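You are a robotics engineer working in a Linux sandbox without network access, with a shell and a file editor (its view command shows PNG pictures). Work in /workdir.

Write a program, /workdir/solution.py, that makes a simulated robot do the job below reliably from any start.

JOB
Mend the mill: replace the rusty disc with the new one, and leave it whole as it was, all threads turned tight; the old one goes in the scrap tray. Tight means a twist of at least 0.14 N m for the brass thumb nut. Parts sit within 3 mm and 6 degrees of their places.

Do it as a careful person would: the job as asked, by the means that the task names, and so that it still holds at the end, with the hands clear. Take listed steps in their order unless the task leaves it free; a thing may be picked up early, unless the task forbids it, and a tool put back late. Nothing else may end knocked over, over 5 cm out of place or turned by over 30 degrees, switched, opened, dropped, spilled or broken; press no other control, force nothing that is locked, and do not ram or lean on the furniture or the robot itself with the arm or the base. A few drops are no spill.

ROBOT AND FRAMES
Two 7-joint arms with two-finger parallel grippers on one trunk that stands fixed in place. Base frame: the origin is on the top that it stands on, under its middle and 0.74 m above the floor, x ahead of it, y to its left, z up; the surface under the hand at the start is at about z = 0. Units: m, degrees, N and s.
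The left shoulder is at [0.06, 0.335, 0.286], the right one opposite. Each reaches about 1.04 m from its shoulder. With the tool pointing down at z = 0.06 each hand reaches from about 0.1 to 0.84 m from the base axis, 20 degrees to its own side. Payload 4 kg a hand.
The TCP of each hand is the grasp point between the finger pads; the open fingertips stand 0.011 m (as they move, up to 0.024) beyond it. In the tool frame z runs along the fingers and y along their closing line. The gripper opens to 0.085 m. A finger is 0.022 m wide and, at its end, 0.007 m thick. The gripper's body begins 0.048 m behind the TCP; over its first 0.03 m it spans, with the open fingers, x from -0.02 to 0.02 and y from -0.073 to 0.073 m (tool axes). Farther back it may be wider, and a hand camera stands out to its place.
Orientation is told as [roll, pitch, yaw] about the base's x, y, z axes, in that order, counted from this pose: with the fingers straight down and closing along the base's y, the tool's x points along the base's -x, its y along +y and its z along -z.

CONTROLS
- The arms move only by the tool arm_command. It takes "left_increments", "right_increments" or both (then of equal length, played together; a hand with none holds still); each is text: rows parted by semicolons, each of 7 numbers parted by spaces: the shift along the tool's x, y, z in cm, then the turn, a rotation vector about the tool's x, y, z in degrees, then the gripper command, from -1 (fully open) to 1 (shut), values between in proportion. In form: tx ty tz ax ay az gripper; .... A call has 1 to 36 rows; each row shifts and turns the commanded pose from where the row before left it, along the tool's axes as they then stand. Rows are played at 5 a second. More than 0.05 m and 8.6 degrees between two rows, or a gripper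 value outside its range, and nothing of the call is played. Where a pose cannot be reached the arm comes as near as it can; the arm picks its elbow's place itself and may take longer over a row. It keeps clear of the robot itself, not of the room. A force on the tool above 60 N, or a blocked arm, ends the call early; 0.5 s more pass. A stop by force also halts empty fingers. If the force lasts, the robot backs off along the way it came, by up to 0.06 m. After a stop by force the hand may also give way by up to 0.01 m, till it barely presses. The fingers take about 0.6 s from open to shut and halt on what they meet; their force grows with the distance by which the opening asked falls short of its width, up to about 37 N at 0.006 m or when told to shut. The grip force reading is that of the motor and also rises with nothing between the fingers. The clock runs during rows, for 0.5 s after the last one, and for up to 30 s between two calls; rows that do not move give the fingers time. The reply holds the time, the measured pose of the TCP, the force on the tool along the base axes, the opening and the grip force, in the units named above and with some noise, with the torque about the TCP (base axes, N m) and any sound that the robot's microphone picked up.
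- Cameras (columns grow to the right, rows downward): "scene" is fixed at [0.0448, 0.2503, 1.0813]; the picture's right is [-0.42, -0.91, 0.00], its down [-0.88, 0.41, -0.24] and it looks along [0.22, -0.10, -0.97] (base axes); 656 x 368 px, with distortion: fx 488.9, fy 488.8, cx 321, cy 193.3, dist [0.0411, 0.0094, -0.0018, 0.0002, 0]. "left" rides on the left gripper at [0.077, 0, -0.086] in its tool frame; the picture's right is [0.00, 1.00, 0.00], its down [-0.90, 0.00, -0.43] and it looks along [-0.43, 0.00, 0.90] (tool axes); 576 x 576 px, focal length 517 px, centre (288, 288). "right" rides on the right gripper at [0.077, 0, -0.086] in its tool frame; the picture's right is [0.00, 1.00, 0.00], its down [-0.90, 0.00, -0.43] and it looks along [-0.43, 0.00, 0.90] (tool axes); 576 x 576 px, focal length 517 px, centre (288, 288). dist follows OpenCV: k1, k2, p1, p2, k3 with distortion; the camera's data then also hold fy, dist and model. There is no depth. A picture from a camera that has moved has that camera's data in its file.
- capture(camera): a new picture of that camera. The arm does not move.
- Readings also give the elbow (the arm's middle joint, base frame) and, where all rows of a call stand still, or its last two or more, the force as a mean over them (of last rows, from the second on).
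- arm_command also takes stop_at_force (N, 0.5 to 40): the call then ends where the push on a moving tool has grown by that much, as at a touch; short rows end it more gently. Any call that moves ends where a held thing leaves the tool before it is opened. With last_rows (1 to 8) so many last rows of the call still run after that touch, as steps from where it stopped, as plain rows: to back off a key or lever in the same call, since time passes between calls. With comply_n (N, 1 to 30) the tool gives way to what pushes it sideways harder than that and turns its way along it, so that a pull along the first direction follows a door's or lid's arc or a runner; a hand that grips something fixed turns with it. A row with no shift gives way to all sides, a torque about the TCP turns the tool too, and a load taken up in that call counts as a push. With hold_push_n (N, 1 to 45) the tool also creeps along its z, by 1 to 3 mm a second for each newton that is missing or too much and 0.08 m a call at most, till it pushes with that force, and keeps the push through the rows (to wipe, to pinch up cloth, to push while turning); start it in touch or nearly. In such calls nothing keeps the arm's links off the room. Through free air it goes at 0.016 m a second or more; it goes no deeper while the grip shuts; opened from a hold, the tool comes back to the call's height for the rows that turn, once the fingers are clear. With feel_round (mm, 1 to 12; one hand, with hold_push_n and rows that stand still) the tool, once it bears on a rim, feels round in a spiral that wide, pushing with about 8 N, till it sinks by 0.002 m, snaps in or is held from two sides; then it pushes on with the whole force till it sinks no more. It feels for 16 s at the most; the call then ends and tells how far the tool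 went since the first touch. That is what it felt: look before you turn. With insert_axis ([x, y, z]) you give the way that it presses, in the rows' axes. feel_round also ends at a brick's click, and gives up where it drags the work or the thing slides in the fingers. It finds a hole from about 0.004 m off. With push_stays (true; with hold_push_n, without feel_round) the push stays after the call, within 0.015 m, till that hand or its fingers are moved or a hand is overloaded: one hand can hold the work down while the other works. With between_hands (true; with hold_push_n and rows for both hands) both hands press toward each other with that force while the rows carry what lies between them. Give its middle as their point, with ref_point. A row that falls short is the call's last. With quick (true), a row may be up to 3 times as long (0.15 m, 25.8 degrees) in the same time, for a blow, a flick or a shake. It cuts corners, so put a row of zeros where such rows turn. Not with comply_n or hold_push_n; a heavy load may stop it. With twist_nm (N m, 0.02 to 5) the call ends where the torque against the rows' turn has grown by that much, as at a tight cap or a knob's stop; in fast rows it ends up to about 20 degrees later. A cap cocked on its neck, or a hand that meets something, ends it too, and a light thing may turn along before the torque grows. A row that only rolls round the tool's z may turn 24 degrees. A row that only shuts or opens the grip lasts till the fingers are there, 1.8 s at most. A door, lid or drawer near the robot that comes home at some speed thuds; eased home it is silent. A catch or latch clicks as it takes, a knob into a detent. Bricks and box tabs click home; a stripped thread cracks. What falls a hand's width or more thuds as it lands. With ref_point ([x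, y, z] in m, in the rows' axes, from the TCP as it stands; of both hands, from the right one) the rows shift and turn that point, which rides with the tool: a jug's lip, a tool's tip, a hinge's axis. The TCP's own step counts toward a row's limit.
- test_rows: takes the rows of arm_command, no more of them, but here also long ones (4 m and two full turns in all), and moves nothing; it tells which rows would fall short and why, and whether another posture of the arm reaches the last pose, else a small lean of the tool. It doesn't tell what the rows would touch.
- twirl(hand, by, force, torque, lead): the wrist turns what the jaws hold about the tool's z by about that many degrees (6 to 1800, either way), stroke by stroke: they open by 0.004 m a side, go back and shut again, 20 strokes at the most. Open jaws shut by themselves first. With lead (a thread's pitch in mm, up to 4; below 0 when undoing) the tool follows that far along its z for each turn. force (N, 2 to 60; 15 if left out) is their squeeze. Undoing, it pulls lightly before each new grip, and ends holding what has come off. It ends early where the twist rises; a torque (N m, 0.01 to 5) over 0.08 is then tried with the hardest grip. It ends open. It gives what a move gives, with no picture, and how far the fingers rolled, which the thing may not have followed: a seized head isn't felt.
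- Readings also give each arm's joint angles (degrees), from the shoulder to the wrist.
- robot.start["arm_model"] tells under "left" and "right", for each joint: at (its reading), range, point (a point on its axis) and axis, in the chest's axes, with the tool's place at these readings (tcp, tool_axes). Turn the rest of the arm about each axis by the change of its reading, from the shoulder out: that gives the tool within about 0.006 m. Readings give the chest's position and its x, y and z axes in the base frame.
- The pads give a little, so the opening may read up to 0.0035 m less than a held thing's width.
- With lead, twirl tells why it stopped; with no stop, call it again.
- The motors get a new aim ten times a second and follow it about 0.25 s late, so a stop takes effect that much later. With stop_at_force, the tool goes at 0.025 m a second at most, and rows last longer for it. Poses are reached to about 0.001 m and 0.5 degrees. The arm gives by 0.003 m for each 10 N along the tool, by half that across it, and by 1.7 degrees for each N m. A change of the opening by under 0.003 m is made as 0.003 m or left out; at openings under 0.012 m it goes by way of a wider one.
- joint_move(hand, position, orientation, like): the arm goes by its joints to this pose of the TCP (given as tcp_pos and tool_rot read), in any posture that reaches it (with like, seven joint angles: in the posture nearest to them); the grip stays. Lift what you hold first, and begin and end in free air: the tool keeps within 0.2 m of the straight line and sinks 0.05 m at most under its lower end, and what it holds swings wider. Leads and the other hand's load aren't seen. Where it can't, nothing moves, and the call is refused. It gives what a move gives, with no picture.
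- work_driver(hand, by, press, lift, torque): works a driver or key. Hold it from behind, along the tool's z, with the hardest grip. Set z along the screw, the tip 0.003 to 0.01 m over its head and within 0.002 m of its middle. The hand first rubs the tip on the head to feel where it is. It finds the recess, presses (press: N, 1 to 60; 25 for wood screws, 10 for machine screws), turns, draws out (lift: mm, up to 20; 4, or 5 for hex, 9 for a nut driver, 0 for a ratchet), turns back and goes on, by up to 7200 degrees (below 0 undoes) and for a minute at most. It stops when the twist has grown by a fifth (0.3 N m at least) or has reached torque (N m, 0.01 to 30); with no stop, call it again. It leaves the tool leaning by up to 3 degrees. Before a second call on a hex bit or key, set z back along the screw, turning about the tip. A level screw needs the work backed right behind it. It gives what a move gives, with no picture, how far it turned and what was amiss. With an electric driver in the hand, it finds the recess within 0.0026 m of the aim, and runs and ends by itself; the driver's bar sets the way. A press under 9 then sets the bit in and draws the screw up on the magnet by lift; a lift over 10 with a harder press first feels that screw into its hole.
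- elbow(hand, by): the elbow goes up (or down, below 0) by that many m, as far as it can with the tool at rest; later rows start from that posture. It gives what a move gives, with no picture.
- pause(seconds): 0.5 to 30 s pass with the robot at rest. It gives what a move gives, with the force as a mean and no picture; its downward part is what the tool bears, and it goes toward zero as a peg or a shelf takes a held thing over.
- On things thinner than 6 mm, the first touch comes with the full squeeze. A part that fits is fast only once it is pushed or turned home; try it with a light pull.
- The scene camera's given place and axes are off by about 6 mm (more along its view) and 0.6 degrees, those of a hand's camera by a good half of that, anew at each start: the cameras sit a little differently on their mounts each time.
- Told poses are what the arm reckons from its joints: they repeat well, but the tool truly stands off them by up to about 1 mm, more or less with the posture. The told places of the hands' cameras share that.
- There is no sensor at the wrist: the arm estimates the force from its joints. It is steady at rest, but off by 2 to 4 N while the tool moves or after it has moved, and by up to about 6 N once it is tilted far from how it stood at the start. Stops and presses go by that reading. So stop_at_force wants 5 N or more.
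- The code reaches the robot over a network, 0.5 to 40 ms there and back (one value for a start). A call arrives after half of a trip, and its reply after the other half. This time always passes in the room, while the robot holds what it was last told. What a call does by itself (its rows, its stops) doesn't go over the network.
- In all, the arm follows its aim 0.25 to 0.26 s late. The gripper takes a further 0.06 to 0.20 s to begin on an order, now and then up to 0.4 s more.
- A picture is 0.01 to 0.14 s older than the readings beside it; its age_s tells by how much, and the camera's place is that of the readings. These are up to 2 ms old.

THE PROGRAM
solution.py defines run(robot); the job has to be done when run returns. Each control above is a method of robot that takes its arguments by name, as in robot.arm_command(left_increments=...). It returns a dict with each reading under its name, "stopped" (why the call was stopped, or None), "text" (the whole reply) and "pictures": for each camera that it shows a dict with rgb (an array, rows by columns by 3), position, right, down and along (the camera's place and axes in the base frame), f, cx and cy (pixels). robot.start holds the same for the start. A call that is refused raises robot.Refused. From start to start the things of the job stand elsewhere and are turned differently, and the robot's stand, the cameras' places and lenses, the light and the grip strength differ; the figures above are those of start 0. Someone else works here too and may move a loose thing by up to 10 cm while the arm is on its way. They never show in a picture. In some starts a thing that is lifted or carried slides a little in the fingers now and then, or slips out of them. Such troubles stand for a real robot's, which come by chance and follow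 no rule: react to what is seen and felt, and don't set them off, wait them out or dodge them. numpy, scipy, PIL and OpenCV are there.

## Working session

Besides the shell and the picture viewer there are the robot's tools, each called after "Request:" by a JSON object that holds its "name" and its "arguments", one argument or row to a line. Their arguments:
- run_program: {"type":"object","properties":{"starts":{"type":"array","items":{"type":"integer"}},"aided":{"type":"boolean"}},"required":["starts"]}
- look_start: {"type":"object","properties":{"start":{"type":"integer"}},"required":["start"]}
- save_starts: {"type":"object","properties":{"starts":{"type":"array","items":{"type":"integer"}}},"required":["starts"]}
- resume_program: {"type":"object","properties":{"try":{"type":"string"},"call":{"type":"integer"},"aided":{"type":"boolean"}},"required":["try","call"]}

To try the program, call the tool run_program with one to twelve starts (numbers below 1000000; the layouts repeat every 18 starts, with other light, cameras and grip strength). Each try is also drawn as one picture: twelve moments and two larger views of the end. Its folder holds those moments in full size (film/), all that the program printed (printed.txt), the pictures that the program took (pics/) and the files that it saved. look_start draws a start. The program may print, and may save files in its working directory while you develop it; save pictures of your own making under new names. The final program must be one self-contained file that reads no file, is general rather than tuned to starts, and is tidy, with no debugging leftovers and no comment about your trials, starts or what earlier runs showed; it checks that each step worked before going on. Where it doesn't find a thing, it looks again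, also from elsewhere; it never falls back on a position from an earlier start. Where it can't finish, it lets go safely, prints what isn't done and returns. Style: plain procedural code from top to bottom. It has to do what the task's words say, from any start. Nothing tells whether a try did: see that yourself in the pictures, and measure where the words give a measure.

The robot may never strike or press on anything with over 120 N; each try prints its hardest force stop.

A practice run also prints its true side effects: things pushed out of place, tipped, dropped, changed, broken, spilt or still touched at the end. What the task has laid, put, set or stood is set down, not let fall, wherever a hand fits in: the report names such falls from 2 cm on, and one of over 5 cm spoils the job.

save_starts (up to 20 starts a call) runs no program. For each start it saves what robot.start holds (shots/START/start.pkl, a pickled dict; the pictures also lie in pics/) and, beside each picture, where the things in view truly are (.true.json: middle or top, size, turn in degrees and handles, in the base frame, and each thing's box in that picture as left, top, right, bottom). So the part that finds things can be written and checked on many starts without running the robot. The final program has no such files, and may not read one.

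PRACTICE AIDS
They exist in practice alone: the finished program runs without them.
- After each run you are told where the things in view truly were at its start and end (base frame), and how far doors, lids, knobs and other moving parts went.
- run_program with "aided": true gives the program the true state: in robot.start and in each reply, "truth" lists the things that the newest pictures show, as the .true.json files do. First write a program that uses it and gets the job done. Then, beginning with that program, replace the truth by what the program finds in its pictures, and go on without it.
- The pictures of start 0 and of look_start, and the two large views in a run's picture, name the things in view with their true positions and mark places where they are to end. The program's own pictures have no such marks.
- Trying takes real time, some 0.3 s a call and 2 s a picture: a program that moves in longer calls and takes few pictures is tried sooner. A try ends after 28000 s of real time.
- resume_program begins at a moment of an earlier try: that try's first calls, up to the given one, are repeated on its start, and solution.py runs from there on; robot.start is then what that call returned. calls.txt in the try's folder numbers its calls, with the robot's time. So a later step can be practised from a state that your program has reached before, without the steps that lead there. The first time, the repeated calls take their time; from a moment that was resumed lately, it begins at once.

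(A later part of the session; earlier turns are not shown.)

Request:
{"name": "run_program", "arguments": {
  "starts": [1,2,3,5,6,7,8,9,10,11,12,13],
  "aided": true
}}

```text
start 1: the program ran to its end; ended at 54 s after 46 calls; force stops 0; side effects: none; picture: runs/013_start1/film.png
truly, at the start (base frame, m): food mill bowl middle [0.317, 0.185, 0.059], turned -71.0 degrees; new disc middle [0.4, -0.06, 0.025], turned 152.0 degrees; mill crank middle [0.332, 0.129, 0.098], turned -71.0 degrees; brass thumb nut middle [0.327, 0.141, 0.116], turned -71.0 degrees; rusty disc middle [0.327, 0.141, 0.075], turned -71.0 degrees; scrap tray top [0.36, -0.23, 0.004], turned -90.0 degrees; scrap tray middle [0.36, -0.23, 0.011], turned -90.0 degrees; leaflet middle [0.613, 0.285, 0.133], turned -81.0 degrees
truly, at the end (base frame, m): food mill bowl middle [0.317, 0.185, 0.059], turned -71.0 degrees; new disc middle [0.4, -0.06, 0.025], turned 152.0 degrees; mill crank middle [0.332, 0.129, 0.098], turned -71.0 degrees; brass thumb nut middle [0.327, 0.141, 0.116], turned -71.0 degrees; rusty disc middle [0.327, 0.141, 0.075], turned -71.0 degrees; scrap tray top [0.36, -0.23, 0.004], turned -90.0 degrees; scrap tray middle [0.36, -0.23, 0.011], turned -90.0 degrees; crank rest middle [0.37, 0.445, 0.03], turned -90.0 degrees; leaflet middle [0.613, 0.285, 0.133], turned -81.0 degrees
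over 10.7 disc [0.4, -0.06, 0.025] 152.0 0 rel [ 5.00e-04  1.00e-04 -1.75e-01] w 0.0407
at 12.9 disc [0.4, -0.06, 0.025] 152.0 0 rel [-0.0003  0.0006 -0.0245] w 0.0407
carried 20.9 disc [0.399, -0.061, 0.035] 152.0 0 rel [-0.0006  0.     -0.0252] w 0.0176
end 24.9 disc [0.4, -0.06, 0.025] 152.0 0 rel [ 0.0009  0.0015 -0.1751] w 0.04
over 25.6 disc [0.4, -0.06, 0.025] 152.0 0 rel [ 0.0007  0.0014 -0.1744] w 0.04
at 27.9 disc [0.4, -0.06, 0.025] 152.0 0 rel [ 0.0004  0.0004 -0.0249] w 0.04
carried 35.7 disc [0.399, -0.06, 0.035] 152.0 0 rel [ 0.      0.0002 -0.025 ] w 0.0176
end 39.6 disc [0.4, -0.06, 0.025] 152.0 0 rel [ 0.0015  0.     -0.175 ] w 0.04
over 40.4 disc [0.4, -0.06, 0.025] 152.0 0 rel [ 0.0009  0.0008 -0.175 ] w 0.04
at 42.8 disc [0.4, -0.06, 0.025] 152.0 0 rel [ 0.0004  0.0005 -0.0249] w 0.04
carried 50.6 disc [0.4, -0.061, 0.034] 152.0 0 rel [ 0.0004 -0.0001 -0.0255] w 0.0176
end 54.5 disc [0.4, -0.06, 0.025] 152.0 0 rel [ 0.0004  0.0017 -0.1753] w 0.04

start 2: the program ran to its end; ended at 53 s after 46 calls; force stops 0; side effects: none; picture: runs/013_start2/film.png
truly, at the start (base frame, m): food mill bowl middle [0.328, 0.206, 0.059], turned -112.0 degrees; new disc middle [0.401, -0.061, 0.025], turned -90.0 degrees; mill crank middle [0.303, 0.154, 0.098], turned -112.0 degrees; brass thumb nut middle [0.307, 0.166, 0.116], turned -112.0 degrees; rusty disc middle [0.307, 0.166, 0.075], turned -112.0 degrees; scrap tray top [0.36, -0.23, 0.004], turned -90.0 degrees; crank rest middle [0.37, 0.445, 0.03], turned -90.0 degrees; leaflet middle [0.654, 0.079, 0.133], turned -86.0 degrees; scrap tray middle [0.36, -0.23, 0.011], turned -90.0 degrees
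truly, at the end (base frame, m): food mill bowl middle [0.328, 0.206, 0.059], turned -112.0 degrees; new disc middle [0.401, -0.061, 0.025], turned -89.0 degrees; mill crank middle [0.303, 0.154, 0.098], turned -112.0 degrees; brass thumb nut middle [0.307, 0.166, 0.116], turned -112.0 degrees; rusty disc middle [0.307, 0.166, 0.075], turned -112.0 degrees; scrap tray top [0.36, -0.23, 0.004], turned -90.0 degrees; scrap tray middle [0.36, -0.23, 0.011], turned -90.0 degrees; leaflet middle [0.654, 0.079, 0.133], turned -86.0 degrees; crank rest middle [0.37, 0.445, 0.03], turned -90.0 degrees
over 10.7 disc [0.401, -0.061, 0.025] -90.0 0 rel [-1.000e-04  2.000e-04 -1.749e-01] w 0.0404
at 13.1 disc [0.401, -0.061, 0.025] -90.0 0 rel [ 0.0006  0.0003 -0.0252] w 0.0404
carried 20.4 disc [0.401, -0.061, 0.035] -90.0 0 rel [ 0.0002  0.0001 -0.0253] w 0.0168
end 24.5 disc [0.401, -0.061, 0.025] -90.0 0 rel [ 0.     -0.0004 -0.1755] w 0.04
over 25.2 disc [0.401, -0.061, 0.025] -90.0 0 rel [-1.000e-04 -4.000e-04 -1.751e-01] w 0.04
at 27.4 disc [0.401, -0.061, 0.025] -90.0 0 rel [ 0.0005 -0.0004 -0.0248] w 0.04
carried 35.0 disc [0.401, -0.061, 0.036] -89.0 0 rel [ 0.0001 -0.0004 -0.0243] w 0.0168
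end 38.7 disc [0.401, -0.061, 0.025] -89.0 0 rel [ 0.0004 -0.0006 -0.1755] w 0.04
over 39.5 disc [0.401, -0.061, 0.025] -89.0 0 rel [ 0.0002 -0.0006 -0.1752] w 0.04
at 41.7 disc [0.401, -0.061, 0.025] -89.0 0 rel [ 0.0004  0.0002 -0.0248] w 0.04
carried 49.2 disc [0.401, -0.061, 0.035] -89.0 0 rel [ 0.0001 -0.0001 -0.0245] w 0.0168
end 53.3 disc [0.401, -0.061, 0.025] -89.0 0 rel [ 0.0005  0.     -0.1754] w 0.04

start 3: the program ran to its end; ended at 55 s after 46 calls; force stops 0; side effects: none; picture: runs/013_start3/film.png
truly, at the start (base frame, m): food mill bowl middle [0.358, 0.226, 0.059], turned -82.0 degrees; new disc middle [0.152, 0.019, 0.025], turned -60.0 degrees; mill crank middle [0.361, 0.168, 0.098], turned -82.0 degrees; brass thumb nut middle [0.359, 0.181, 0.116], turned -82.0 degrees; rusty disc middle [0.359, 0.181, 0.075], turned -82.0 degrees; scrap tray top [0.31, -0.18, 0.004], turned -90.0 degrees; leaflet middle [0.603, 0.297, 0.133], turned -93.0 degrees; crank rest middle [0.32, 0.495, 0.03], turned -90.0 degrees; scrap tray middle [0.31, -0.18, 0.011], turned -90.0 degrees
truly, at the end (base frame, m): food mill bowl middle [0.358, 0.226, 0.059], turned -82.0 degrees; new disc middle [0.151, 0.021, 0.025], turned -52.0 degrees; mill crank middle [0.361, 0.168, 0.098], turned -82.0 degrees; brass thumb nut middle [0.359, 0.181, 0.116], turned -82.0 degrees; rusty disc middle [0.359, 0.181, 0.075], turned -82.0 degrees; crank rest middle [0.32, 0.495, 0.03], turned -90.0 degrees; scrap tray middle [0.31, -0.18, 0.011], turned -90.0 degrees
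over 10.1 disc [0.152, 0.019, 0.025] -60.0 0 rel [ 0.0003  0.0002 -0.1748] w 0.0405
at 12.5 disc [0.152, 0.019, 0.025] -60.0 0 rel [-0.0004  0.0003 -0.0246] w 0.0405
carried 21.0 disc [0.152, 0.02, 0.036] -52.0 0 rel [-0.0007  0.0003 -0.0244] w 0.0163
end 25.5 disc [0.152, 0.02, 0.025] -52.0 0 rel [-0.0002  0.0022 -0.1752] w 0.0401
over 26.2 disc [0.152, 0.02, 0.025] -52.0 0 rel [ 0.0004  0.0005 -0.1748] w 0.0401
at 28.6 disc [0.152, 0.02, 0.025] -52.0 0 rel [ 0.0009  0.0014 -0.0243] w 0.0401
carried 36.4 disc [0.151, 0.019, 0.035] -52.0 0 rel [ 0.0002  0.0005 -0.0243] w 0.0163
end 40.0 disc [0.151, 0.021, 0.025] -52.0 0 rel [-0.0005  0.0016 -0.1753] w 0.0401
over 40.8 disc [0.151, 0.021, 0.025] -52.0 0 rel [-0.0002 -0.0004 -0.1754] w 0.0401
at 43.0 disc [0.151, 0.021, 0.025] -52.0 0 rel [ 0.0001  0.0003 -0.0241] w 0.0401
carried 50.8 disc [0.151, 0.02, 0.034] -52.0 0 rel [ 0.0001 -0.0003 -0.025 ] w 0.0163
end 54.6 disc [0.151, 0.021, 0.025] -52.0 0 rel [-0.0003  0.0003 -0.1759] w 0.0401

start 5: the program ran to its end; ended at 47 s after 42 calls; force stops 0; side effects: none; picture: runs/013_start5/film.png
truly, at the start (base frame, m): food mill bowl middle [0.247, 0.201, 0.059], turned -100.0 degrees; new disc middle [0.34, -0.06, 0.025], turned -1.0 degrees; mill crank middle [0.233, 0.144, 0.098], turned -100.0 degrees; brass thumb nut middle [0.235, 0.157, 0.116], turned -100.0 degrees; rusty disc middle [0.235, 0.157, 0.075], turned -100.0 degrees; scrap tray top [0.26, -0.23, 0.004], turned -90.0 degrees; leaflet middle [0.53, 0.22, 0.133], turned -84.0 degrees; crank rest middle [0.27, 0.445, 0.03], turned -90.0 degrees; scrap tray middle [0.26, -0.23, 0.011], turned -90.0 degrees
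truly, at the end (base frame, m): food mill bowl middle [0.247, 0.201, 0.059], turned -100.0 degrees; new disc middle [0.344, -0.057, 0.025], turned 9.0 degrees; mill crank middle [0.233, 0.144, 0.098], turned -100.0 degrees; brass thumb nut middle [0.235, 0.157, 0.116], turned -100.0 degrees; rusty disc middle [0.235, 0.157, 0.075], turned -100.0 degrees; scrap tray top [0.26, -0.23, 0.004], turned -90.0 degrees; scrap tray middle [0.26, -0.23, 0.011], turned -90.0 degrees; crank rest middle [0.27, 0.445, 0.03], turned -90.0 degrees; leaflet middle [0.53, 0.22, 0.133], turned -84.0 degrees
over 10.8 disc [0.34, -0.06, 0.025] -1.0 0 rel [ 6.000e-04 -1.000e-04 -1.746e-01] w 0.0403
at 13.2 disc [0.34, -0.06, 0.025] -1.0 0 rel [ 0.0001  0.0001 -0.0243] w 0.0403
STOPPED r t 15.9 [0.3398, -0.0606, 0.1753] [0.0, 0.0, -105.5] F [0.8, 0.3, -1.1] T 0.09 w 0.0087 0.0 q [53, 19, 12, 109, -5, 51, 36] STOP ['stopped in row 6 (right hand): the held thing left the tool; the commanded pose is now the measured one']
carried 15.9 disc [0.343, -0.057, 0.025] 12.0 0 rel [ 0.0032  0.0036 -0.1503] w 0.0087
end 17.8 disc [0.343, -0.057, 0.025] 12.0 0 rel [ 0.0032  0.0041 -0.175 ] w 0.04
over 18.5 disc [0.343, -0.057, 0.025] 12.0 0 rel [-0.0002  0.0003 -0.1754] w 0.04
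at 20.8 disc [0.343, -0.057, 0.025] 12.0 0 rel [-0.0006  0.0006 -0.0249] w 0.04
carried 28.5 disc [0.343, -0.058, 0.035] 9.0 0 rel [ 0.0001 -0.001  -0.0251] w 0.0168
end 32.4 disc [0.344, -0.058, 0.025] 9.0 0 rel [ 1.100e-03 -1.000e-04 -1.753e-01] w 0.04
over 33.1 disc [0.344, -0.058, 0.025] 9.0 0 rel [ 0.0005  0.0009 -0.1745] w 0.04
at 35.4 disc [0.344, -0.058, 0.025] 9.0 0 rel [ 0.0004  0.0001 -0.0249] w 0.04
carried 43.2 disc [0.344, -0.057, 0.035] 9.0 0 rel [ 0.001   0.0012 -0.0245] w 0.0168
end 47.2 disc [0.344, -0.057, 0.025] 9.0 0 rel [ 0.0002  0.0015 -0.1751] w 0.04

start 6: the program ran to its end; ended at 50 s after 46 calls; force stops 0; side effects: none; picture: runs/013_start6/film.png
truly, at the start (base frame, m): food mill bowl middle [0.238, 0.222, 0.059], turned -86.0 degrees; new disc middle [0.299, -0.001, 0.025], turned -80.0 degrees; mill crank middle [0.238, 0.164, 0.098], turned -86.0 degrees; brass thumb nut middle [0.237, 0.177, 0.116], turned -86.0 degrees; rusty disc middle [0.237, 0.177, 0.075], turned -86.0 degrees; scrap tray top [0.31, -0.18, 0.004], turned -90.0 degrees; crank rest middle [0.32, 0.495, 0.03], turned -90.0 degrees; leaflet middle [0.496, 0.151, 0.133], turned -84.0 degrees; scrap tray middle [0.31, -0.18, 0.011], turned -90.0 degrees
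truly, at the end (base frame, m): food mill bowl middle [0.238, 0.222, 0.059], turned -86.0 degrees; new disc middle [0.299, -0.001, 0.025], turned -74.0 degrees; mill crank middle [0.238, 0.164, 0.098], turned -86.0 degrees; brass thumb nut middle [0.237, 0.177, 0.116], turned -86.0 degrees; rusty disc middle [0.237, 0.177, 0.075], turned -86.0 degrees; scrap tray top [0.31, -0.18, 0.004], turned -90.0 degrees; scrap tray middle [0.31, -0.18, 0.011], turned -90.0 degrees; leaflet middle [0.496, 0.151, 0.133], turned -84.0 degrees; crank rest middle [0.32, 0.495, 0.03], turned -90.0 degrees
over 5.9 disc [0.299, -0.001, 0.025] -80.0 0 rel [-0.0007  0.0007 -0.1752] w 0.0405
at 8.3 disc [0.299, -0.001, 0.025] -80.0 0 rel [-0.0001  0.0001 -0.0251] w 0.0405
carried 16.2 disc [0.299, -0.001, 0.035] -74.0 0 rel [ 0.0001  0.0006 -0.025 ] w 0.0168
end 20.3 disc [0.299, -0.001, 0.025] -74.0 0 rel [ 0.0002  0.0011 -0.1751] w 0.04
over 21.1 disc [0.299, -0.001, 0.025] -74.0 0 rel [-0.0002 -0.0002 -0.1747] w 0.04
at 23.5 disc [0.299, -0.001, 0.025] -74.0 0 rel [ 0.0003  0.     -0.025 ] w 0.04
carried 31.2 disc [0.299, -0.001, 0.035] -74.0 0 rel [-0.0003  0.     -0.0249] w 0.0168
end 35.1 disc [0.299, -0.001, 0.025] -74.0 0 rel [ 0.0004  0.0002 -0.1751] w 0.04
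over 35.9 disc [0.299, -0.001, 0.025] -74.0 0 rel [ 4.000e-04  1.000e-04 -1.747e-01] w 0.04
at 38.4 disc [0.299, -0.001, 0.025] -74.0 0 rel [ 0.     -0.0001 -0.0243] w 0.04
carried 46.0 disc [0.298, -0.001, 0.035] -74.0 0 rel [-0.0005  0.0002 -0.0244] w 0.0168
end 50.1 disc [0.299, -0.001, 0.025] -74.0 0 rel [ 0.0004 -0.0003 -0.1754] w 0.04

start 7: the program ran to its end; ended at 49 s after 46 calls; force stops 0; side effects: none; picture: runs/013_start7/film.png
truly, at the start (base frame, m): food mill bowl middle [0.336, 0.319, 0.059], turned -96.0 degrees; new disc middle [0.356, 0.058, 0.025], turned 34.0 degrees; mill crank middle [0.326, 0.262, 0.098], turned -96.0 degrees; brass thumb nut middle [0.327, 0.275, 0.116], turned -96.0 degrees; rusty disc middle [0.327, 0.275, 0.075], turned -96.0 degrees; scrap tray top [0.31, -0.13, 0.004], turned -90.0 degrees; crank rest middle [0.32, 0.545, 0.03], turned -90.0 degrees; leaflet middle [0.606, 0.294, 0.133], turned -92.0 degrees; scrap tray middle [0.31, -0.13, 0.011], turned -90.0 degrees
truly, at the end (base frame, m): food mill bowl middle [0.336, 0.319, 0.059], turned -96.0 degrees; new disc middle [0.357, 0.059, 0.025], turned 34.0 degrees; mill crank middle [0.326, 0.262, 0.098], turned -96.0 degrees; brass thumb nut middle [0.327, 0.275, 0.116], turned -96.0 degrees; rusty disc middle [0.327, 0.275, 0.075], turned -96.0 degrees; scrap tray top [0.31, -0.13, 0.004], turned -90.0 degrees; scrap tray middle [0.31, -0.13, 0.011], turned -90.0 degrees; crank rest middle [0.32, 0.545, 0.03], turned -90.0 degrees; leaflet middle [0.606, 0.294, 0.133], turned -92.0 degrees
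over 6.0 disc [0.356, 0.058, 0.025] 34.0 0 rel [-3.000e-04  1.000e-04 -1.757e-01] w 0.0403
at 8.3 disc [0.356, 0.058, 0.025] 34.0 0 rel [ 0.0002  0.     -0.0253] w 0.0403
carried 16.1 disc [0.356, 0.059, 0.035] 34.0 0 rel [ 0.      0.0008 -0.0253] w 0.0178
end 19.8 disc [0.356, 0.059, 0.025] 34.0 0 rel [ 0.0009  0.0013 -0.1754] w 0.0399
over 20.6 disc [0.356, 0.059, 0.025] 34.0 0 rel [ 0.      0.0005 -0.176 ] w 0.0403
at 22.8 disc [0.356, 0.059, 0.025] 34.0 0 rel [-0.0003  0.0003 -0.0251] w 0.0399
carried 30.3 disc [0.357, 0.059, 0.035] 34.0 0 rel [ 0.0001  0.0002 -0.0248] w 0.0178
end 34.0 disc [0.357, 0.059, 0.025] 34.0 0 rel [ 0.001   0.0003 -0.1752] w 0.0399
over 34.8 disc [0.357, 0.059, 0.025] 34.0 0 rel [-5.000e-04 -1.000e-04 -1.748e-01] w 0.0399
at 37.0 disc [0.357, 0.059, 0.025] 34.0 0 rel [ 0.0003 -0.0001 -0.0246] w 0.0399
carried 44.5 disc [0.357, 0.059, 0.036] 34.0 0 rel [ 0.0004  0.     -0.024 ] w 0.0178
end 48.6 disc [0.357, 0.059, 0.025] 34.0 0 rel [ 8.000e-04  1.000e-04 -1.757e-01] w 0.0399

start 8: the program ran to its end; ended at 51 s after 42 calls; force stops 0; side effects: none; picture: runs/013_start8/film.png
truly, at the start (base frame, m): food mill bowl middle [0.3, 0.219, 0.059], turned -98.0 degrees; new disc middle [0.374, -0.02, 0.025], turned -126.0 degrees; mill crank middle [0.287, 0.163, 0.098], turned -98.0 degrees; brass thumb nut middle [0.289, 0.175, 0.116], turned -98.0 degrees; rusty disc middle [0.289, 0.176, 0.075], turned -98.0 degrees; scrap tray top [0.36, -0.23, 0.004], turned -90.0 degrees; leaflet middle [0.586, 0.105, 0.133], turned -95.0 degrees; crank rest middle [0.37, 0.445, 0.03], turned -90.0 degrees; scrap tray middle [0.36, -0.23, 0.011], turned -90.0 degrees
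truly, at the end (base frame, m): food mill bowl middle [0.3, 0.219, 0.059], turned -98.0 degrees; new disc middle [0.375, -0.018, 0.025], turned -128.0 degrees; mill crank middle [0.287, 0.163, 0.098], turned -98.0 degrees; brass thumb nut middle [0.289, 0.175, 0.116], turned -98.0 degrees; rusty disc middle [0.289, 0.176, 0.075], turned -98.0 degrees; scrap tray top [0.36, -0.23, 0.004], turned -90.0 degrees; leaflet middle [0.586, 0.105, 0.133], turned -95.0 degrees; scrap tray middle [0.36, -0.23, 0.011], turned -90.0 degrees; crank rest middle [0.37, 0.445, 0.03], turned -90.0 degrees
over 10.7 disc [0.374, -0.02, 0.025] -126.0 0 rel [ 0.0003  0.     -0.1747] w 0.0396
at 13.0 disc [0.374, -0.02, 0.025] -126.0 0 rel [-0.0001  0.0007 -0.0244] w 0.0396
STOPPED r t 15.4 [0.3738, -0.0202, 0.1305] [0.0, 0.1, -104.8] F [-0.1, -1.1, -0.9] T -0.02 w 0.0076 0.1 q [51, 29, 9, 102, -6, 48, 36] STOP ['stopped in row 4 (right hand): the held thing left the tool; the commanded pose is now the measured one']
carried 15.4 disc [0.374, -0.02, 0.025] -128.0 0 rel [ 0.0002  0.0002 -0.1055] w 0.0076
end 17.5 disc [0.374, -0.02, 0.025] -128.0 0 rel [ 0.0004 -0.0002 -0.1753] w 0.0404
over 18.2 disc [0.374, -0.02, 0.025] -128.0 0 rel [ 0.0003 -0.0004 -0.1751] w 0.0404
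at 20.5 disc [0.374, -0.02, 0.025] -128.0 0 rel [-0.0002  0.     -0.0247] w 0.0404
carried 29.7 disc [0.374, -0.019, 0.035] -128.0 0 rel [-0.0002  0.0007 -0.0255] w 0.0168
end 34.3 disc [0.375, -0.019, 0.025] -128.0 0 rel [ 0.0011  0.0003 -0.1747] w 0.04
over 35.1 disc [0.375, -0.019, 0.025] -128.0 0 rel [ 0.000e+00 -1.000e-04 -1.745e-01] w 0.04
at 37.5 disc [0.375, -0.019, 0.025] -128.0 0 rel [ 0.0003  0.0008 -0.0245] w 0.04
carried 46.1 disc [0.375, -0.019, 0.036] -128.0 0 rel [ 0.0005  0.0004 -0.0245] w 0.0168
end 50.9 disc [0.375, -0.018, 0.025] -128.0 0 rel [ 0.0004  0.0011 -0.1736] w 0.04

start 9: the program ran to its end; ended at 54 s after 46 calls; force stops 0; side effects: none; picture: runs/013_start9/film.png
truly, at the start (base frame, m): food mill bowl middle [0.337, 0.204, 0.059], turned -103.0 degrees; new disc middle [0.24, -0.025, 0.025], turned 88.0 degrees; mill crank middle [0.32, 0.149, 0.098], turned -103.0 degrees; brass thumb nut middle [0.323, 0.161, 0.116], turned -103.0 degrees; rusty disc middle [0.323, 0.161, 0.075], turned -103.0 degrees; scrap tray top [0.31, -0.18, 0.004], turned -90.0 degrees; leaflet middle [0.603, 0.151, 0.133], turned -97.0 degrees; crank rest middle [0.32, 0.495, 0.03], turned -90.0 degrees; scrap tray middle [0.31, -0.18, 0.011], turned -90.0 degrees
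truly, at the end (base frame, m): food mill bowl middle [0.337, 0.204, 0.059], turned -103.0 degrees; new disc middle [0.24, -0.024, 0.025], turned 88.0 degrees; mill crank middle [0.32, 0.149, 0.098], turned -103.0 degrees; brass thumb nut middle [0.323, 0.161, 0.116], turned -103.0 degrees; rusty disc middle [0.323, 0.161, 0.075], turned -103.0 degrees; scrap tray top [0.31, -0.18, 0.004], turned -90.0 degrees; scrap tray middle [0.31, -0.18, 0.011], turned -90.0 degrees; crank rest middle [0.32, 0.495, 0.03], turned -90.0 degrees; leaflet middle [0.603, 0.151, 0.133], turned -97.0 degrees
over 5.9 disc [0.24, -0.025, 0.025] 88.0 0 rel [-0.0004  0.0002 -0.1754] w 0.0397
at 8.2 disc [0.24, -0.025, 0.025] 88.0 0 rel [-0.0001 -0.0002 -0.025 ] w 0.0397
carried 16.1 disc [0.24, -0.025, 0.034] 89.0 0 rel [-0.0001  0.0003 -0.0261] w 0.0181
end 19.9 disc [0.24, -0.025, 0.025] 88.0 0 rel [ 1.000e-04  4.000e-04 -1.754e-01] w 0.0399
over 20.7 disc [0.24, -0.025, 0.025] 88.0 0 rel [-1.000e-04  3.000e-04 -1.749e-01] w 0.0399
at 23.0 disc [0.24, -0.025, 0.025] 88.0 0 rel [-0.0004  0.0003 -0.0247] w 0.0399
carried 32.2 disc [0.24, -0.025, 0.036] 88.0 0 rel [-0.0001 -0.0001 -0.0244] w 0.0181
end 36.3 disc [0.24, -0.024, 0.025] 88.0 0 rel [ 0.0011  0.0013 -0.1758] w 0.0403
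over 37.0 disc [0.24, -0.024, 0.025] 88.0 0 rel [ 0.0011  0.0012 -0.1756] w 0.0403
at 39.3 disc [0.24, -0.024, 0.025] 88.0 0 rel [ 0.0004  0.001  -0.025 ] w 0.0399
carried 49.2 disc [0.24, -0.024, 0.035] 88.0 0 rel [ 0.0001  0.0013 -0.0252] w 0.0181
end 53.8 disc [0.24, -0.024, 0.025] 88.0 0 rel [ 0.001   0.0006 -0.1745] w 0.0399

start 10: the program ran to its end; ended at 55 s after 46 calls; force stops 0; side effects: none; picture: runs/013_start10/film.png
truly, at the start (base frame, m): food mill bowl middle [0.283, 0.188, 0.059], turned -112.0 degrees; new disc middle [0.412, -0.065, 0.025], turned 106.0 degrees; mill crank middle [0.257, 0.136, 0.098], turned -112.0 degrees; brass thumb nut middle [0.262, 0.148, 0.116], turned -112.0 degrees; rusty disc middle [0.262, 0.148, 0.075], turned -112.0 degrees; scrap tray top [0.36, -0.23, 0.004], turned -90.0 degrees; leaflet middle [0.615, 0.058, 0.133], turned -88.0 degrees; crank rest middle [0.37, 0.445, 0.03], turned -90.0 degrees; scrap tray middle [0.36, -0.23, 0.011], turned -90.0 degrees
truly, at the end (base frame, m): food mill bowl middle [0.283, 0.188, 0.059], turned -112.0 degrees; new disc middle [0.412, -0.064, 0.025], turned 106.0 degrees; mill crank middle [0.257, 0.136, 0.098], turned -112.0 degrees; brass thumb nut middle [0.262, 0.148, 0.116], turned -112.0 degrees; rusty disc middle [0.262, 0.148, 0.075], turned -112.0 degrees; scrap tray top [0.36, -0.23, 0.004], turned -90.0 degrees; leaflet middle [0.615, 0.058, 0.133], turned -88.0 degrees; scrap tray middle [0.36, -0.23, 0.011], turned -90.0 degrees; crank rest middle [0.37, 0.445, 0.03], turned -90.0 degrees
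over 10.9 disc [0.412, -0.065, 0.025] 106.0 0 rel [-0.0002 -0.0002 -0.175 ] w 0.0407
at 13.2 disc [0.412, -0.065, 0.025] 106.0 0 rel [-0.0001  0.0001 -0.0254] w 0.0407
carried 20.8 disc [0.412, -0.065, 0.035] 106.0 0 rel [ 0.0005  0.0001 -0.0246] w 0.0181
end 25.0 disc [0.412, -0.064, 0.025] 106.0 0 rel [ 0.0004  0.0007 -0.1759] w 0.04
over 25.8 disc [0.412, -0.064, 0.025] 106.0 0 rel [-1.000e-04  1.000e-04 -1.757e-01] w 0.04
at 28.1 disc [0.412, -0.064, 0.025] 106.0 0 rel [-0.0002  0.0004 -0.0253] w 0.04
carried 35.9 disc [0.412, -0.064, 0.035] 106.0 0 rel [ 0.0005  0.0003 -0.0255] w 0.0181
end 40.0 disc [0.412, -0.064, 0.025] 106.0 0 rel [ 0.0005  0.001  -0.1752] w 0.04
over 40.8 disc [0.412, -0.064, 0.025] 106.0 0 rel [-1.000e-04  3.000e-04 -1.753e-01] w 0.04
at 43.0 disc [0.412, -0.064, 0.025] 106.0 0 rel [-0.0001  0.     -0.0247] w 0.04
carried 50.7 disc [0.412, -0.064, 0.036] 106.0 0 rel [ 0.0004 -0.0002 -0.0243] w 0.0178
end 54.8 disc [0.412, -0.064, 0.025] 106.0 0 rel [ 0.0003 -0.0003 -0.1751] w 0.04

start 11: the program ran to its end; ended at 34 s after 34 calls; force stops 0; side effects: none; picture: runs/013_start11/film.png
truly, at the start (base frame, m): food mill bowl middle [0.301, 0.284, 0.059], turned -123.0 degrees; new disc middle [0.301, 0.039, 0.025], turned -87.0 degrees; mill crank middle [0.265, 0.239, 0.098], turned -123.0 degrees; brass thumb nut middle [0.272, 0.249, 0.116], turned -123.0 degrees; rusty disc middle [0.273, 0.249, 0.075], turned -123.0 degrees; scrap tray top [0.31, -0.13, 0.004], turned -90.0 degrees; crank rest middle [0.32, 0.545, 0.03], turned -90.0 degrees; scrap tray middle [0.31, -0.13, 0.011], turned -90.0 degrees; leaflet middle [0.591, 0.22, 0.133], turned -94.0 degrees
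truly, at the end (base frame, m): food mill bowl middle [0.301, 0.284, 0.059], turned -123.0 degrees; new disc middle [0.299, -0.085, 0.04], turned -79.0 degrees; mill crank middle [0.265, 0.239, 0.098], turned -123.0 degrees; brass thumb nut middle [0.272, 0.249, 0.116], turned -123.0 degrees; rusty disc middle [0.273, 0.249, 0.075], turned -123.0 degrees; scrap tray top [0.31, -0.13, 0.004], turned -90.0 degrees; scrap tray middle [0.31, -0.13, 0.011], turned -90.0 degrees; crank rest middle [0.32, 0.545, 0.03], turned -90.0 degrees; leaflet middle [0.591, 0.22, 0.133], turned -94.0 degrees
over 5.9 disc [0.301, 0.039, 0.025] -87.0 0 rel [ 0.      0.0002 -0.1746] w 0.0409
at 8.3 disc [0.301, 0.039, 0.025] -87.0 0 rel [-0.0001  0.0002 -0.0246] w 0.0409
carried 15.9 disc [0.301, 0.039, 0.034] -82.0 0 rel [ 0.      0.     -0.0252] w 0.0175
end 20.0 disc [0.301, 0.039, 0.025] -82.0 0 rel [-0.0004  0.     -0.1754] w 0.0396
over 20.7 disc [0.301, 0.039, 0.025] -82.0 0 rel [-0.0004  0.     -0.1752] w 0.0396
at 23.0 disc [0.301, 0.039, 0.025] -82.0 0 rel [-0.0004  0.0006 -0.0247] w 0.0396
STOPPED r t 27.5 [0.3006, -0.0805, 0.2006] [0.0, 0.2, -92.7] F [-1.1, 0.9, 0.4] T -0.18 w 0.0076 0.1 q [59, 12, 17, 114, -4, 53, 46] STOP ['heard: thud', 'stopped in row 5 (right hand): the held thing left the tool; the commanded pose is now the measured one']
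carried 27.5 disc [0.299, -0.084, 0.042] -79.0 9 rel [-0.0016 -0.0035 -0.1586] w 0.0076
end 29.2 disc [0.299, -0.085, 0.04] -79.0 13 rel [-0.0016 -0.0044 -0.1605] w 0.0403
over 30.1 disc [0.299, -0.085, 0.04] -79.0 13 rel [ 0.0003  0.0005 -0.1602] w 0.0403
at 32.5 disc [0.299, -0.085, 0.04] -79.0 13 rel [ 0.0004  0.0005 -0.0092] w 0.0403

start 12: the program ran to its end; ended at 55 s after 46 calls; force stops 0; side effects: none; picture: runs/013_start12/film.png
truly, at the start (base frame, m): food mill bowl middle [0.291, 0.21, 0.059], turned -64.0 degrees; new disc middle [0.26, -0.045, 0.025], turned -106.0 degrees; mill crank middle [0.312, 0.156, 0.098], turned -64.0 degrees; brass thumb nut middle [0.306, 0.167, 0.116], turned -64.0 degrees; rusty disc middle [0.306, 0.167, 0.075], turned -64.0 degrees; scrap tray top [0.36, -0.23, 0.004], turned -90.0 degrees; crank rest middle [0.37, 0.445, 0.03], turned -90.0 degrees; leaflet middle [0.638, 0.179, 0.133], turned -91.0 degrees; scrap tray middle [0.36, -0.23, 0.011], turned -90.0 degrees
truly, at the end (base frame, m): food mill bowl middle [0.291, 0.21, 0.059], turned -64.0 degrees; new disc middle [0.262, -0.044, 0.025], turned -108.0 degrees; mill crank middle [0.312, 0.156, 0.098], turned -64.0 degrees; brass thumb nut middle [0.306, 0.167, 0.116], turned -64.0 degrees; rusty disc middle [0.306, 0.167, 0.075], turned -64.0 degrees; scrap tray top [0.36, -0.23, 0.004], turned -90.0 degrees; scrap tray middle [0.36, -0.23, 0.011], turned -90.0 degrees; crank rest middle [0.37, 0.445, 0.03], turned -90.0 degrees; leaflet middle [0.638, 0.179, 0.133], turned -91.0 degrees
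over 10.3 disc [0.26, -0.045, 0.025] -106.0 0 rel [-0.0002  0.0002 -0.1756] w 0.0404
at 12.6 disc [0.26, -0.045, 0.025] -106.0 0 rel [-0.0002  0.0004 -0.0251] w 0.0404
carried 20.5 disc [0.261, -0.046, 0.035] -106.0 0 rel [ 0.0008  0.0001 -0.0248] w 0.0176
end 24.3 disc [0.261, -0.045, 0.025] -106.0 0 rel [ 0.001   0.0019 -0.1755] w 0.0408
over 25.1 disc [0.261, -0.045, 0.025] -106.0 0 rel [-1.000e-04  8.000e-04 -1.754e-01] w 0.0408
at 27.4 disc [0.261, -0.045, 0.025] -106.0 0 rel [ 0.      0.0011 -0.0247] w 0.0408
carried 36.0 disc [0.262, -0.046, 0.035] -107.0 0 rel [ 0.0005  0.0004 -0.0254] w 0.0176
end 40.5 disc [0.262, -0.045, 0.025] -107.0 0 rel [ 0.0019  0.0016 -0.1748] w 0.0408
over 41.3 disc [0.262, -0.045, 0.025] -107.0 0 rel [ 0.0008  0.0003 -0.1753] w 0.0408
at 43.6 disc [0.262, -0.045, 0.025] -107.0 0 rel [ 0.0004 -0.0001 -0.0245] w 0.0408
carried 51.1 disc [0.261, -0.045, 0.035] -107.0 0 rel [-0.0006 -0.0004 -0.0247] w 0.0176
end 54.9 disc [0.262, -0.044, 0.025] -108.0 0 rel [ 0.0008  0.001  -0.1755] w 0.0404

start 13: the program ran to its end; ended at 33 s after 33 calls; force stops 0; side effects: none; picture: runs/013_start13/film.png
truly, at the start (base frame, m): food mill bowl middle [0.267, 0.222, 0.059], turned -81.0 degrees; new disc middle [0.313, -0.035, 0.025], turned -82.0 degrees; mill crank middle [0.272, 0.164, 0.098], turned -81.0 degrees; brass thumb nut middle [0.27, 0.177, 0.116], turned -81.0 degrees; rusty disc middle [0.27, 0.177, 0.075], turned -81.0 degrees; scrap tray top [0.26, -0.23, 0.004], turned -90.0 degrees; leaflet middle [0.53, 0.176, 0.133], turned -94.0 degrees; crank rest middle [0.27, 0.445, 0.03], turned -90.0 degrees; scrap tray middle [0.26, -0.23, 0.011], turned -90.0 degrees
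truly, at the end (base frame, m): food mill bowl middle [0.267, 0.222, 0.059], turned -81.0 degrees; new disc middle [0.349, -0.077, 0.025], turned -86.0 degrees; mill crank middle [0.272, 0.164, 0.098], turned -81.0 degrees; brass thumb nut middle [0.27, 0.177, 0.116], turned -81.0 degrees; rusty disc middle [0.27, 0.177, 0.075], turned -81.0 degrees; scrap tray top [0.26, -0.23, 0.004], turned -90.0 degrees; scrap tray middle [0.26, -0.23, 0.011], turned -90.0 degrees; leaflet middle [0.53, 0.176, 0.133], turned -94.0 degrees; crank rest middle [0.27, 0.445, 0.03], turned -90.0 degrees
over 6.1 disc [0.313, -0.035, 0.025] -82.0 0 rel [-0.0003  0.     -0.175 ] w 0.0405
at 8.4 disc [0.313, -0.035, 0.025] -82.0 0 rel [ 0.0007  0.0006 -0.0248] w 0.0405
carried 16.3 disc [0.313, -0.035, 0.035] -80.0 0 rel [ 0.      0.0006 -0.0256] w 0.0168
end 20.3 disc [0.314, -0.034, 0.025] -79.0 0 rel [ 0.0007  0.0012 -0.175 ] w 0.04
over 21.1 disc [0.314, -0.034, 0.025] -79.0 0 rel [-3.00e-04  1.00e-04 -1.75e-01] w 0.04
at 23.5 disc [0.35, -0.078, 0.025] -80.0 0 rel [ 0.037  -0.0434 -0.0242] w 0.04
over 25.9 disc [0.35, -0.078, 0.025] -80.0 0 rel [ 0.      0.0007 -0.1748] w 0.04
at 28.2 disc [0.35, -0.078, 0.025] -80.0 0 rel [ 0.0006  0.0007 -0.0243] w 0.04
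STOPPED r t 30.5 [0.3491, -0.0785, 0.1373] [-0.1, 0.1, -108.5] F [0.5, 1.3, -0.3] T -0.15 w 0.008 0.1 q [45, 22, 6, 113, -3, 44, 34] STOP ['stopped in row 4 (right hand): the held thing left the tool; the commanded pose is now the measured one']
carried 30.5 disc [0.349, -0.077, 0.025] -86.0 0 rel [-1.000e-04  1.500e-03 -1.123e-01] w 0.008
end 32.6 disc [0.349, -0.077, 0.025] -86.0 0 rel [-1.000e-04  1.100e-03 -1.756e-01] w 0.04
```

```bash
cd /workdir; ls; ls w runs; cat w/lib1.py; cat w/vis.py
```

```text
pics
runs
shots
solution.py
start0
w
runs:
002_start0
003_start0
004_start0
005_start0
006_start0
007_start0
008_start0
009_start0
010_start0
011_start0
012_start0
013_start1
013_start10
013_start11
013_start12
013_start13
013_start2
013_start3
013_start5
013_start6
013_start7
013_start8
013_start9

w:
a.png
b.png
c.png
e1.py
e10.py
e11.py
e2.py
e3.py
e4.py
e5.py
e6.py
e7.py
e8.py
e9.py
lib0.py
lib1.py
m1.py
mont.py
sheet.py
sheet0.png
sheet1.png
sheet2.png
vis.py
import numpy as np, cv2, json, pickle, math
from scipy.spatial.transform import Rotation as Rot
DOWN=np.diag([-1.,1,-1])
SHOULDER={'left':np.array([0.06,0.335,0.286]),'right':np.array([0.06,-0.335,0.286])}
S={'aim':{},'jaw':{}}
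def Rz(a): return Rot.from_euler('z',a,degrees=True).as_matrix()
def frame(yaw,tilt=(0,0)): return Rot.from_rotvec([tilt[0],tilt[1],0],degrees=True).as_matrix()@Rz(yaw)@DOWN
def split(R,near):
    z=R[:,2]; ax=np.cross([0,0,-1.],z); s=np.linalg.norm(ax)
    t=ax/s*np.degrees(np.arctan2(s,-z[2])) if s>1e-9 else np.zeros(3)
    M=Rot.from_rotvec(-t,degrees=True).as_matrix()@R@DOWN
    yaw=np.degrees(np.arctan2(M[1,0],M[0,0]))
    return near+(yaw-near+180)%360-180,t[:2]
def pose(h):
    r=S['r']; return np.array(r[h+'_tcp_pos'],float), Rot.from_euler('xyz',r[h+'_tool_rot'],degrees=True).as_matrix()@DOWN
def az(h,p): return np.degrees(np.arctan2(p[1]-SHOULDER[h][1],p[0]-SHOULDER[h][0]))
def sync(h):
    p,R=pose(h)
    q7=S['r'][h+'_joint angles'][6]*(1 if h=='right' else -1)
    S['aim'][h]=(p,*split(R,az(h,p)-180+q7))
def begin(robot):
    S['robot']=robot; S['r']=robot.start
    for h in SHOULDER:
        sync(h); S['jaw'][h]=gc(robot.start[h+'_grip_width']-(0.01 if robot.start[h+'_grip_force']>10 else 0))
def gc(w): return float(np.clip(1-2*w/0.085,-1,1))
def txt(rs): return '; '.join(' '.join('%.4f'%v for v in r) for r in rs)
def show(h,tag=''):
    r=S['r']
    extra=[l for l in r['text'].split('\n') if not l.startswith(('left_','right_','chest','t:')) and 'joints allow' not in l]
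    print(tag,h[0],'t',r['t'],r[h+'_tcp_pos'],r[h+'_tool_rot'],'F',r[h+'_contact_force'],'T',r[h+'_torque'][2],'w',r[h+'_grip_width'],r[h+'_grip_force'],'q',[int(q) for q in r[h+'_joint angles']],'STOP' if r['stopped'] else '',extra or '')
def play(h,rs,**kw):
    for i in range(0,len(rs),36):
        S['r']=S['robot'].arm_command(**{h+'_increments':txt(rs[i:i+36])},**kw)
        if S['r']['stopped']: break
    return S['r']
def move(h,p=None,yaw=None,tilt=None,w=None,step=0.04,astep=8,tag='move',**kw):
    p0,y0,t0=S['aim'][h]
    p=p0 if p is None else np.array(p,float); yaw=y0 if yaw is None else yaw; tilt=t0 if tilt is None else np.array(tilt,float)
    if w is not None: S['jaw'][h]=gc(w)
    n=max(1,int(np.ceil(max(np.linalg.norm(p-p0)/step,np.hypot(yaw-y0,np.linalg.norm(tilt-t0))/astep)-1e-6)))
    rs=[];Ra=frame(y0,t0)
    for i in range(1,n+1):
        Rb=frame(y0+(yaw-y0)*i/n,t0+(tilt-t0)*i/n)
        rs.append([*(Ra.T@(p-p0)/n*100),*Rot.from_matrix(Ra.T@Rb).as_rotvec(degrees=True),S['jaw'][h]]); Ra=Rb
    r=play(h,rs,**kw); S['aim'][h]=(p,yaw,tilt)
    pm,Rm=pose(h)
    if r['stopped'] or 'hold_push_n' in kw: sync(h)
    if tag: show(h,tag+' err%s'%np.round((pm-p)*1000,1))
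    return r
def exact(h,p,yaw=None,tilt=None,**kw):
    r=move(h,p,yaw,tilt,**kw); p,yaw,tilt=S['aim'][h]
    for i in range(2):
        pm,Rm=pose(h)
        if np.linalg.norm(pm-p)<0.0009 and Rot.from_matrix(Rm.T@frame(yaw,tilt)).magnitude()<0.009: break
        sync(h); r=move(h,p,yaw,tilt,tag=' fix')
    return r
def jaws(h,w,tag='jaws'):
    S['jaw'][h]=gc(w); r=play(h,[[0]*6+[gc(w)]])
    if tag: show(h,tag)
    return r
def up(h,dz,**kw): return move(h,S['aim'][h][0]+[0,0,dz],**kw)
T={}
def truth(cam='scene',names=()):
    r=S['robot'].capture(camera=cam)
    for t in r['truth']:
        if 'centre' in t: T[t['name']]=t
        if t['name'] in names and 'centre' in t: print('   ',t['name'],t['centre'],t['yaw'],t['tilt'],t['foot_top_z'])
    return r
def xy(n): return np.array(T[n]['centre'][:2])
def P(q,z): return np.array([q[0],q[1],z])
import numpy as np, cv2, json
def load(f):
    f=f[:-4] if f.endswith('.png') else f
    c=json.load(open(f+'.json')); c={k:(np.array(v) if isinstance(v,list) else v) for k,v in c.items()}
    c['rgb']=cv2.imread(f+'.png')[:,:,::-1].copy(); return c
def proj(c,P):
    d=np.atleast_2d(P)-c['position']; z=d@c['along']
    return np.stack([c['cx']+c['f']*(d@c['right'])/z,c['cy']+c['f']*(d@c['down'])/z],-1)
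def ray(c,uv):
    uv=np.atleast_2d(uv).astype(float)
    return c['along']+np.outer((uv[:,0]-c['cx'])/c['f'],c['right'])+np.outer((uv[:,1]-c['cy'])/c['f'],c['down'])
def onz(c,uv,z):
    d=ray(c,uv); return c['position']+d*((z-c['position'][2])/d[:,2])[:,None]
def circ(x,y,z,r,n=90):
    a=np.linspace(0,2*np.pi,n); return np.stack([x+r*np.cos(a),y+r*np.sin(a),np.full(n,z)],1)
def draw(c,curves,box=None,sc=3):
    im=c['rgb']; x0,y0,x1,y1=box or (0,0,im.shape[1],im.shape[0])
    im=cv2.resize(im[y0:y1,x0:x1],None,fx=sc,fy=sc,interpolation=cv2.INTER_CUBIC)
    for P in curves:
        uv=(proj(c,P)-[x0,y0]+0.5)*sc-0.5
        for u in uv: cv2.circle(im,(int(round(u[0])),int(round(u[1]))),1,(0,255,0),-1)
    return im
def save(f,ims,cols):
    h=max(i.shape[0] for i in ims); w=max(i.shape[1] for i in ims)
    M=np.zeros((h*((len(ims)+cols-1)//cols),w*cols,3),np.uint8)
    for k,i in enumerate(ims): M[(k//cols)*h:(k//cols)*h+i.shape[0],(k%cols)*w:(k%cols)*w+i.shape[1]]=i
    cv2.imwrite(f,M[:,:,::-1])
def tri(cs,uvs):
    A=np.zeros((3,3));b=np.zeros(3)
    for c,u in zip(cs,uvs):
        d=ray(c,u)[0]; d/=np.linalg.norm(d); M=np.eye(3)-np.outer(d,d); A+=M; b+=M@c['position']
    return np.linalg.solve(A,b)
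```

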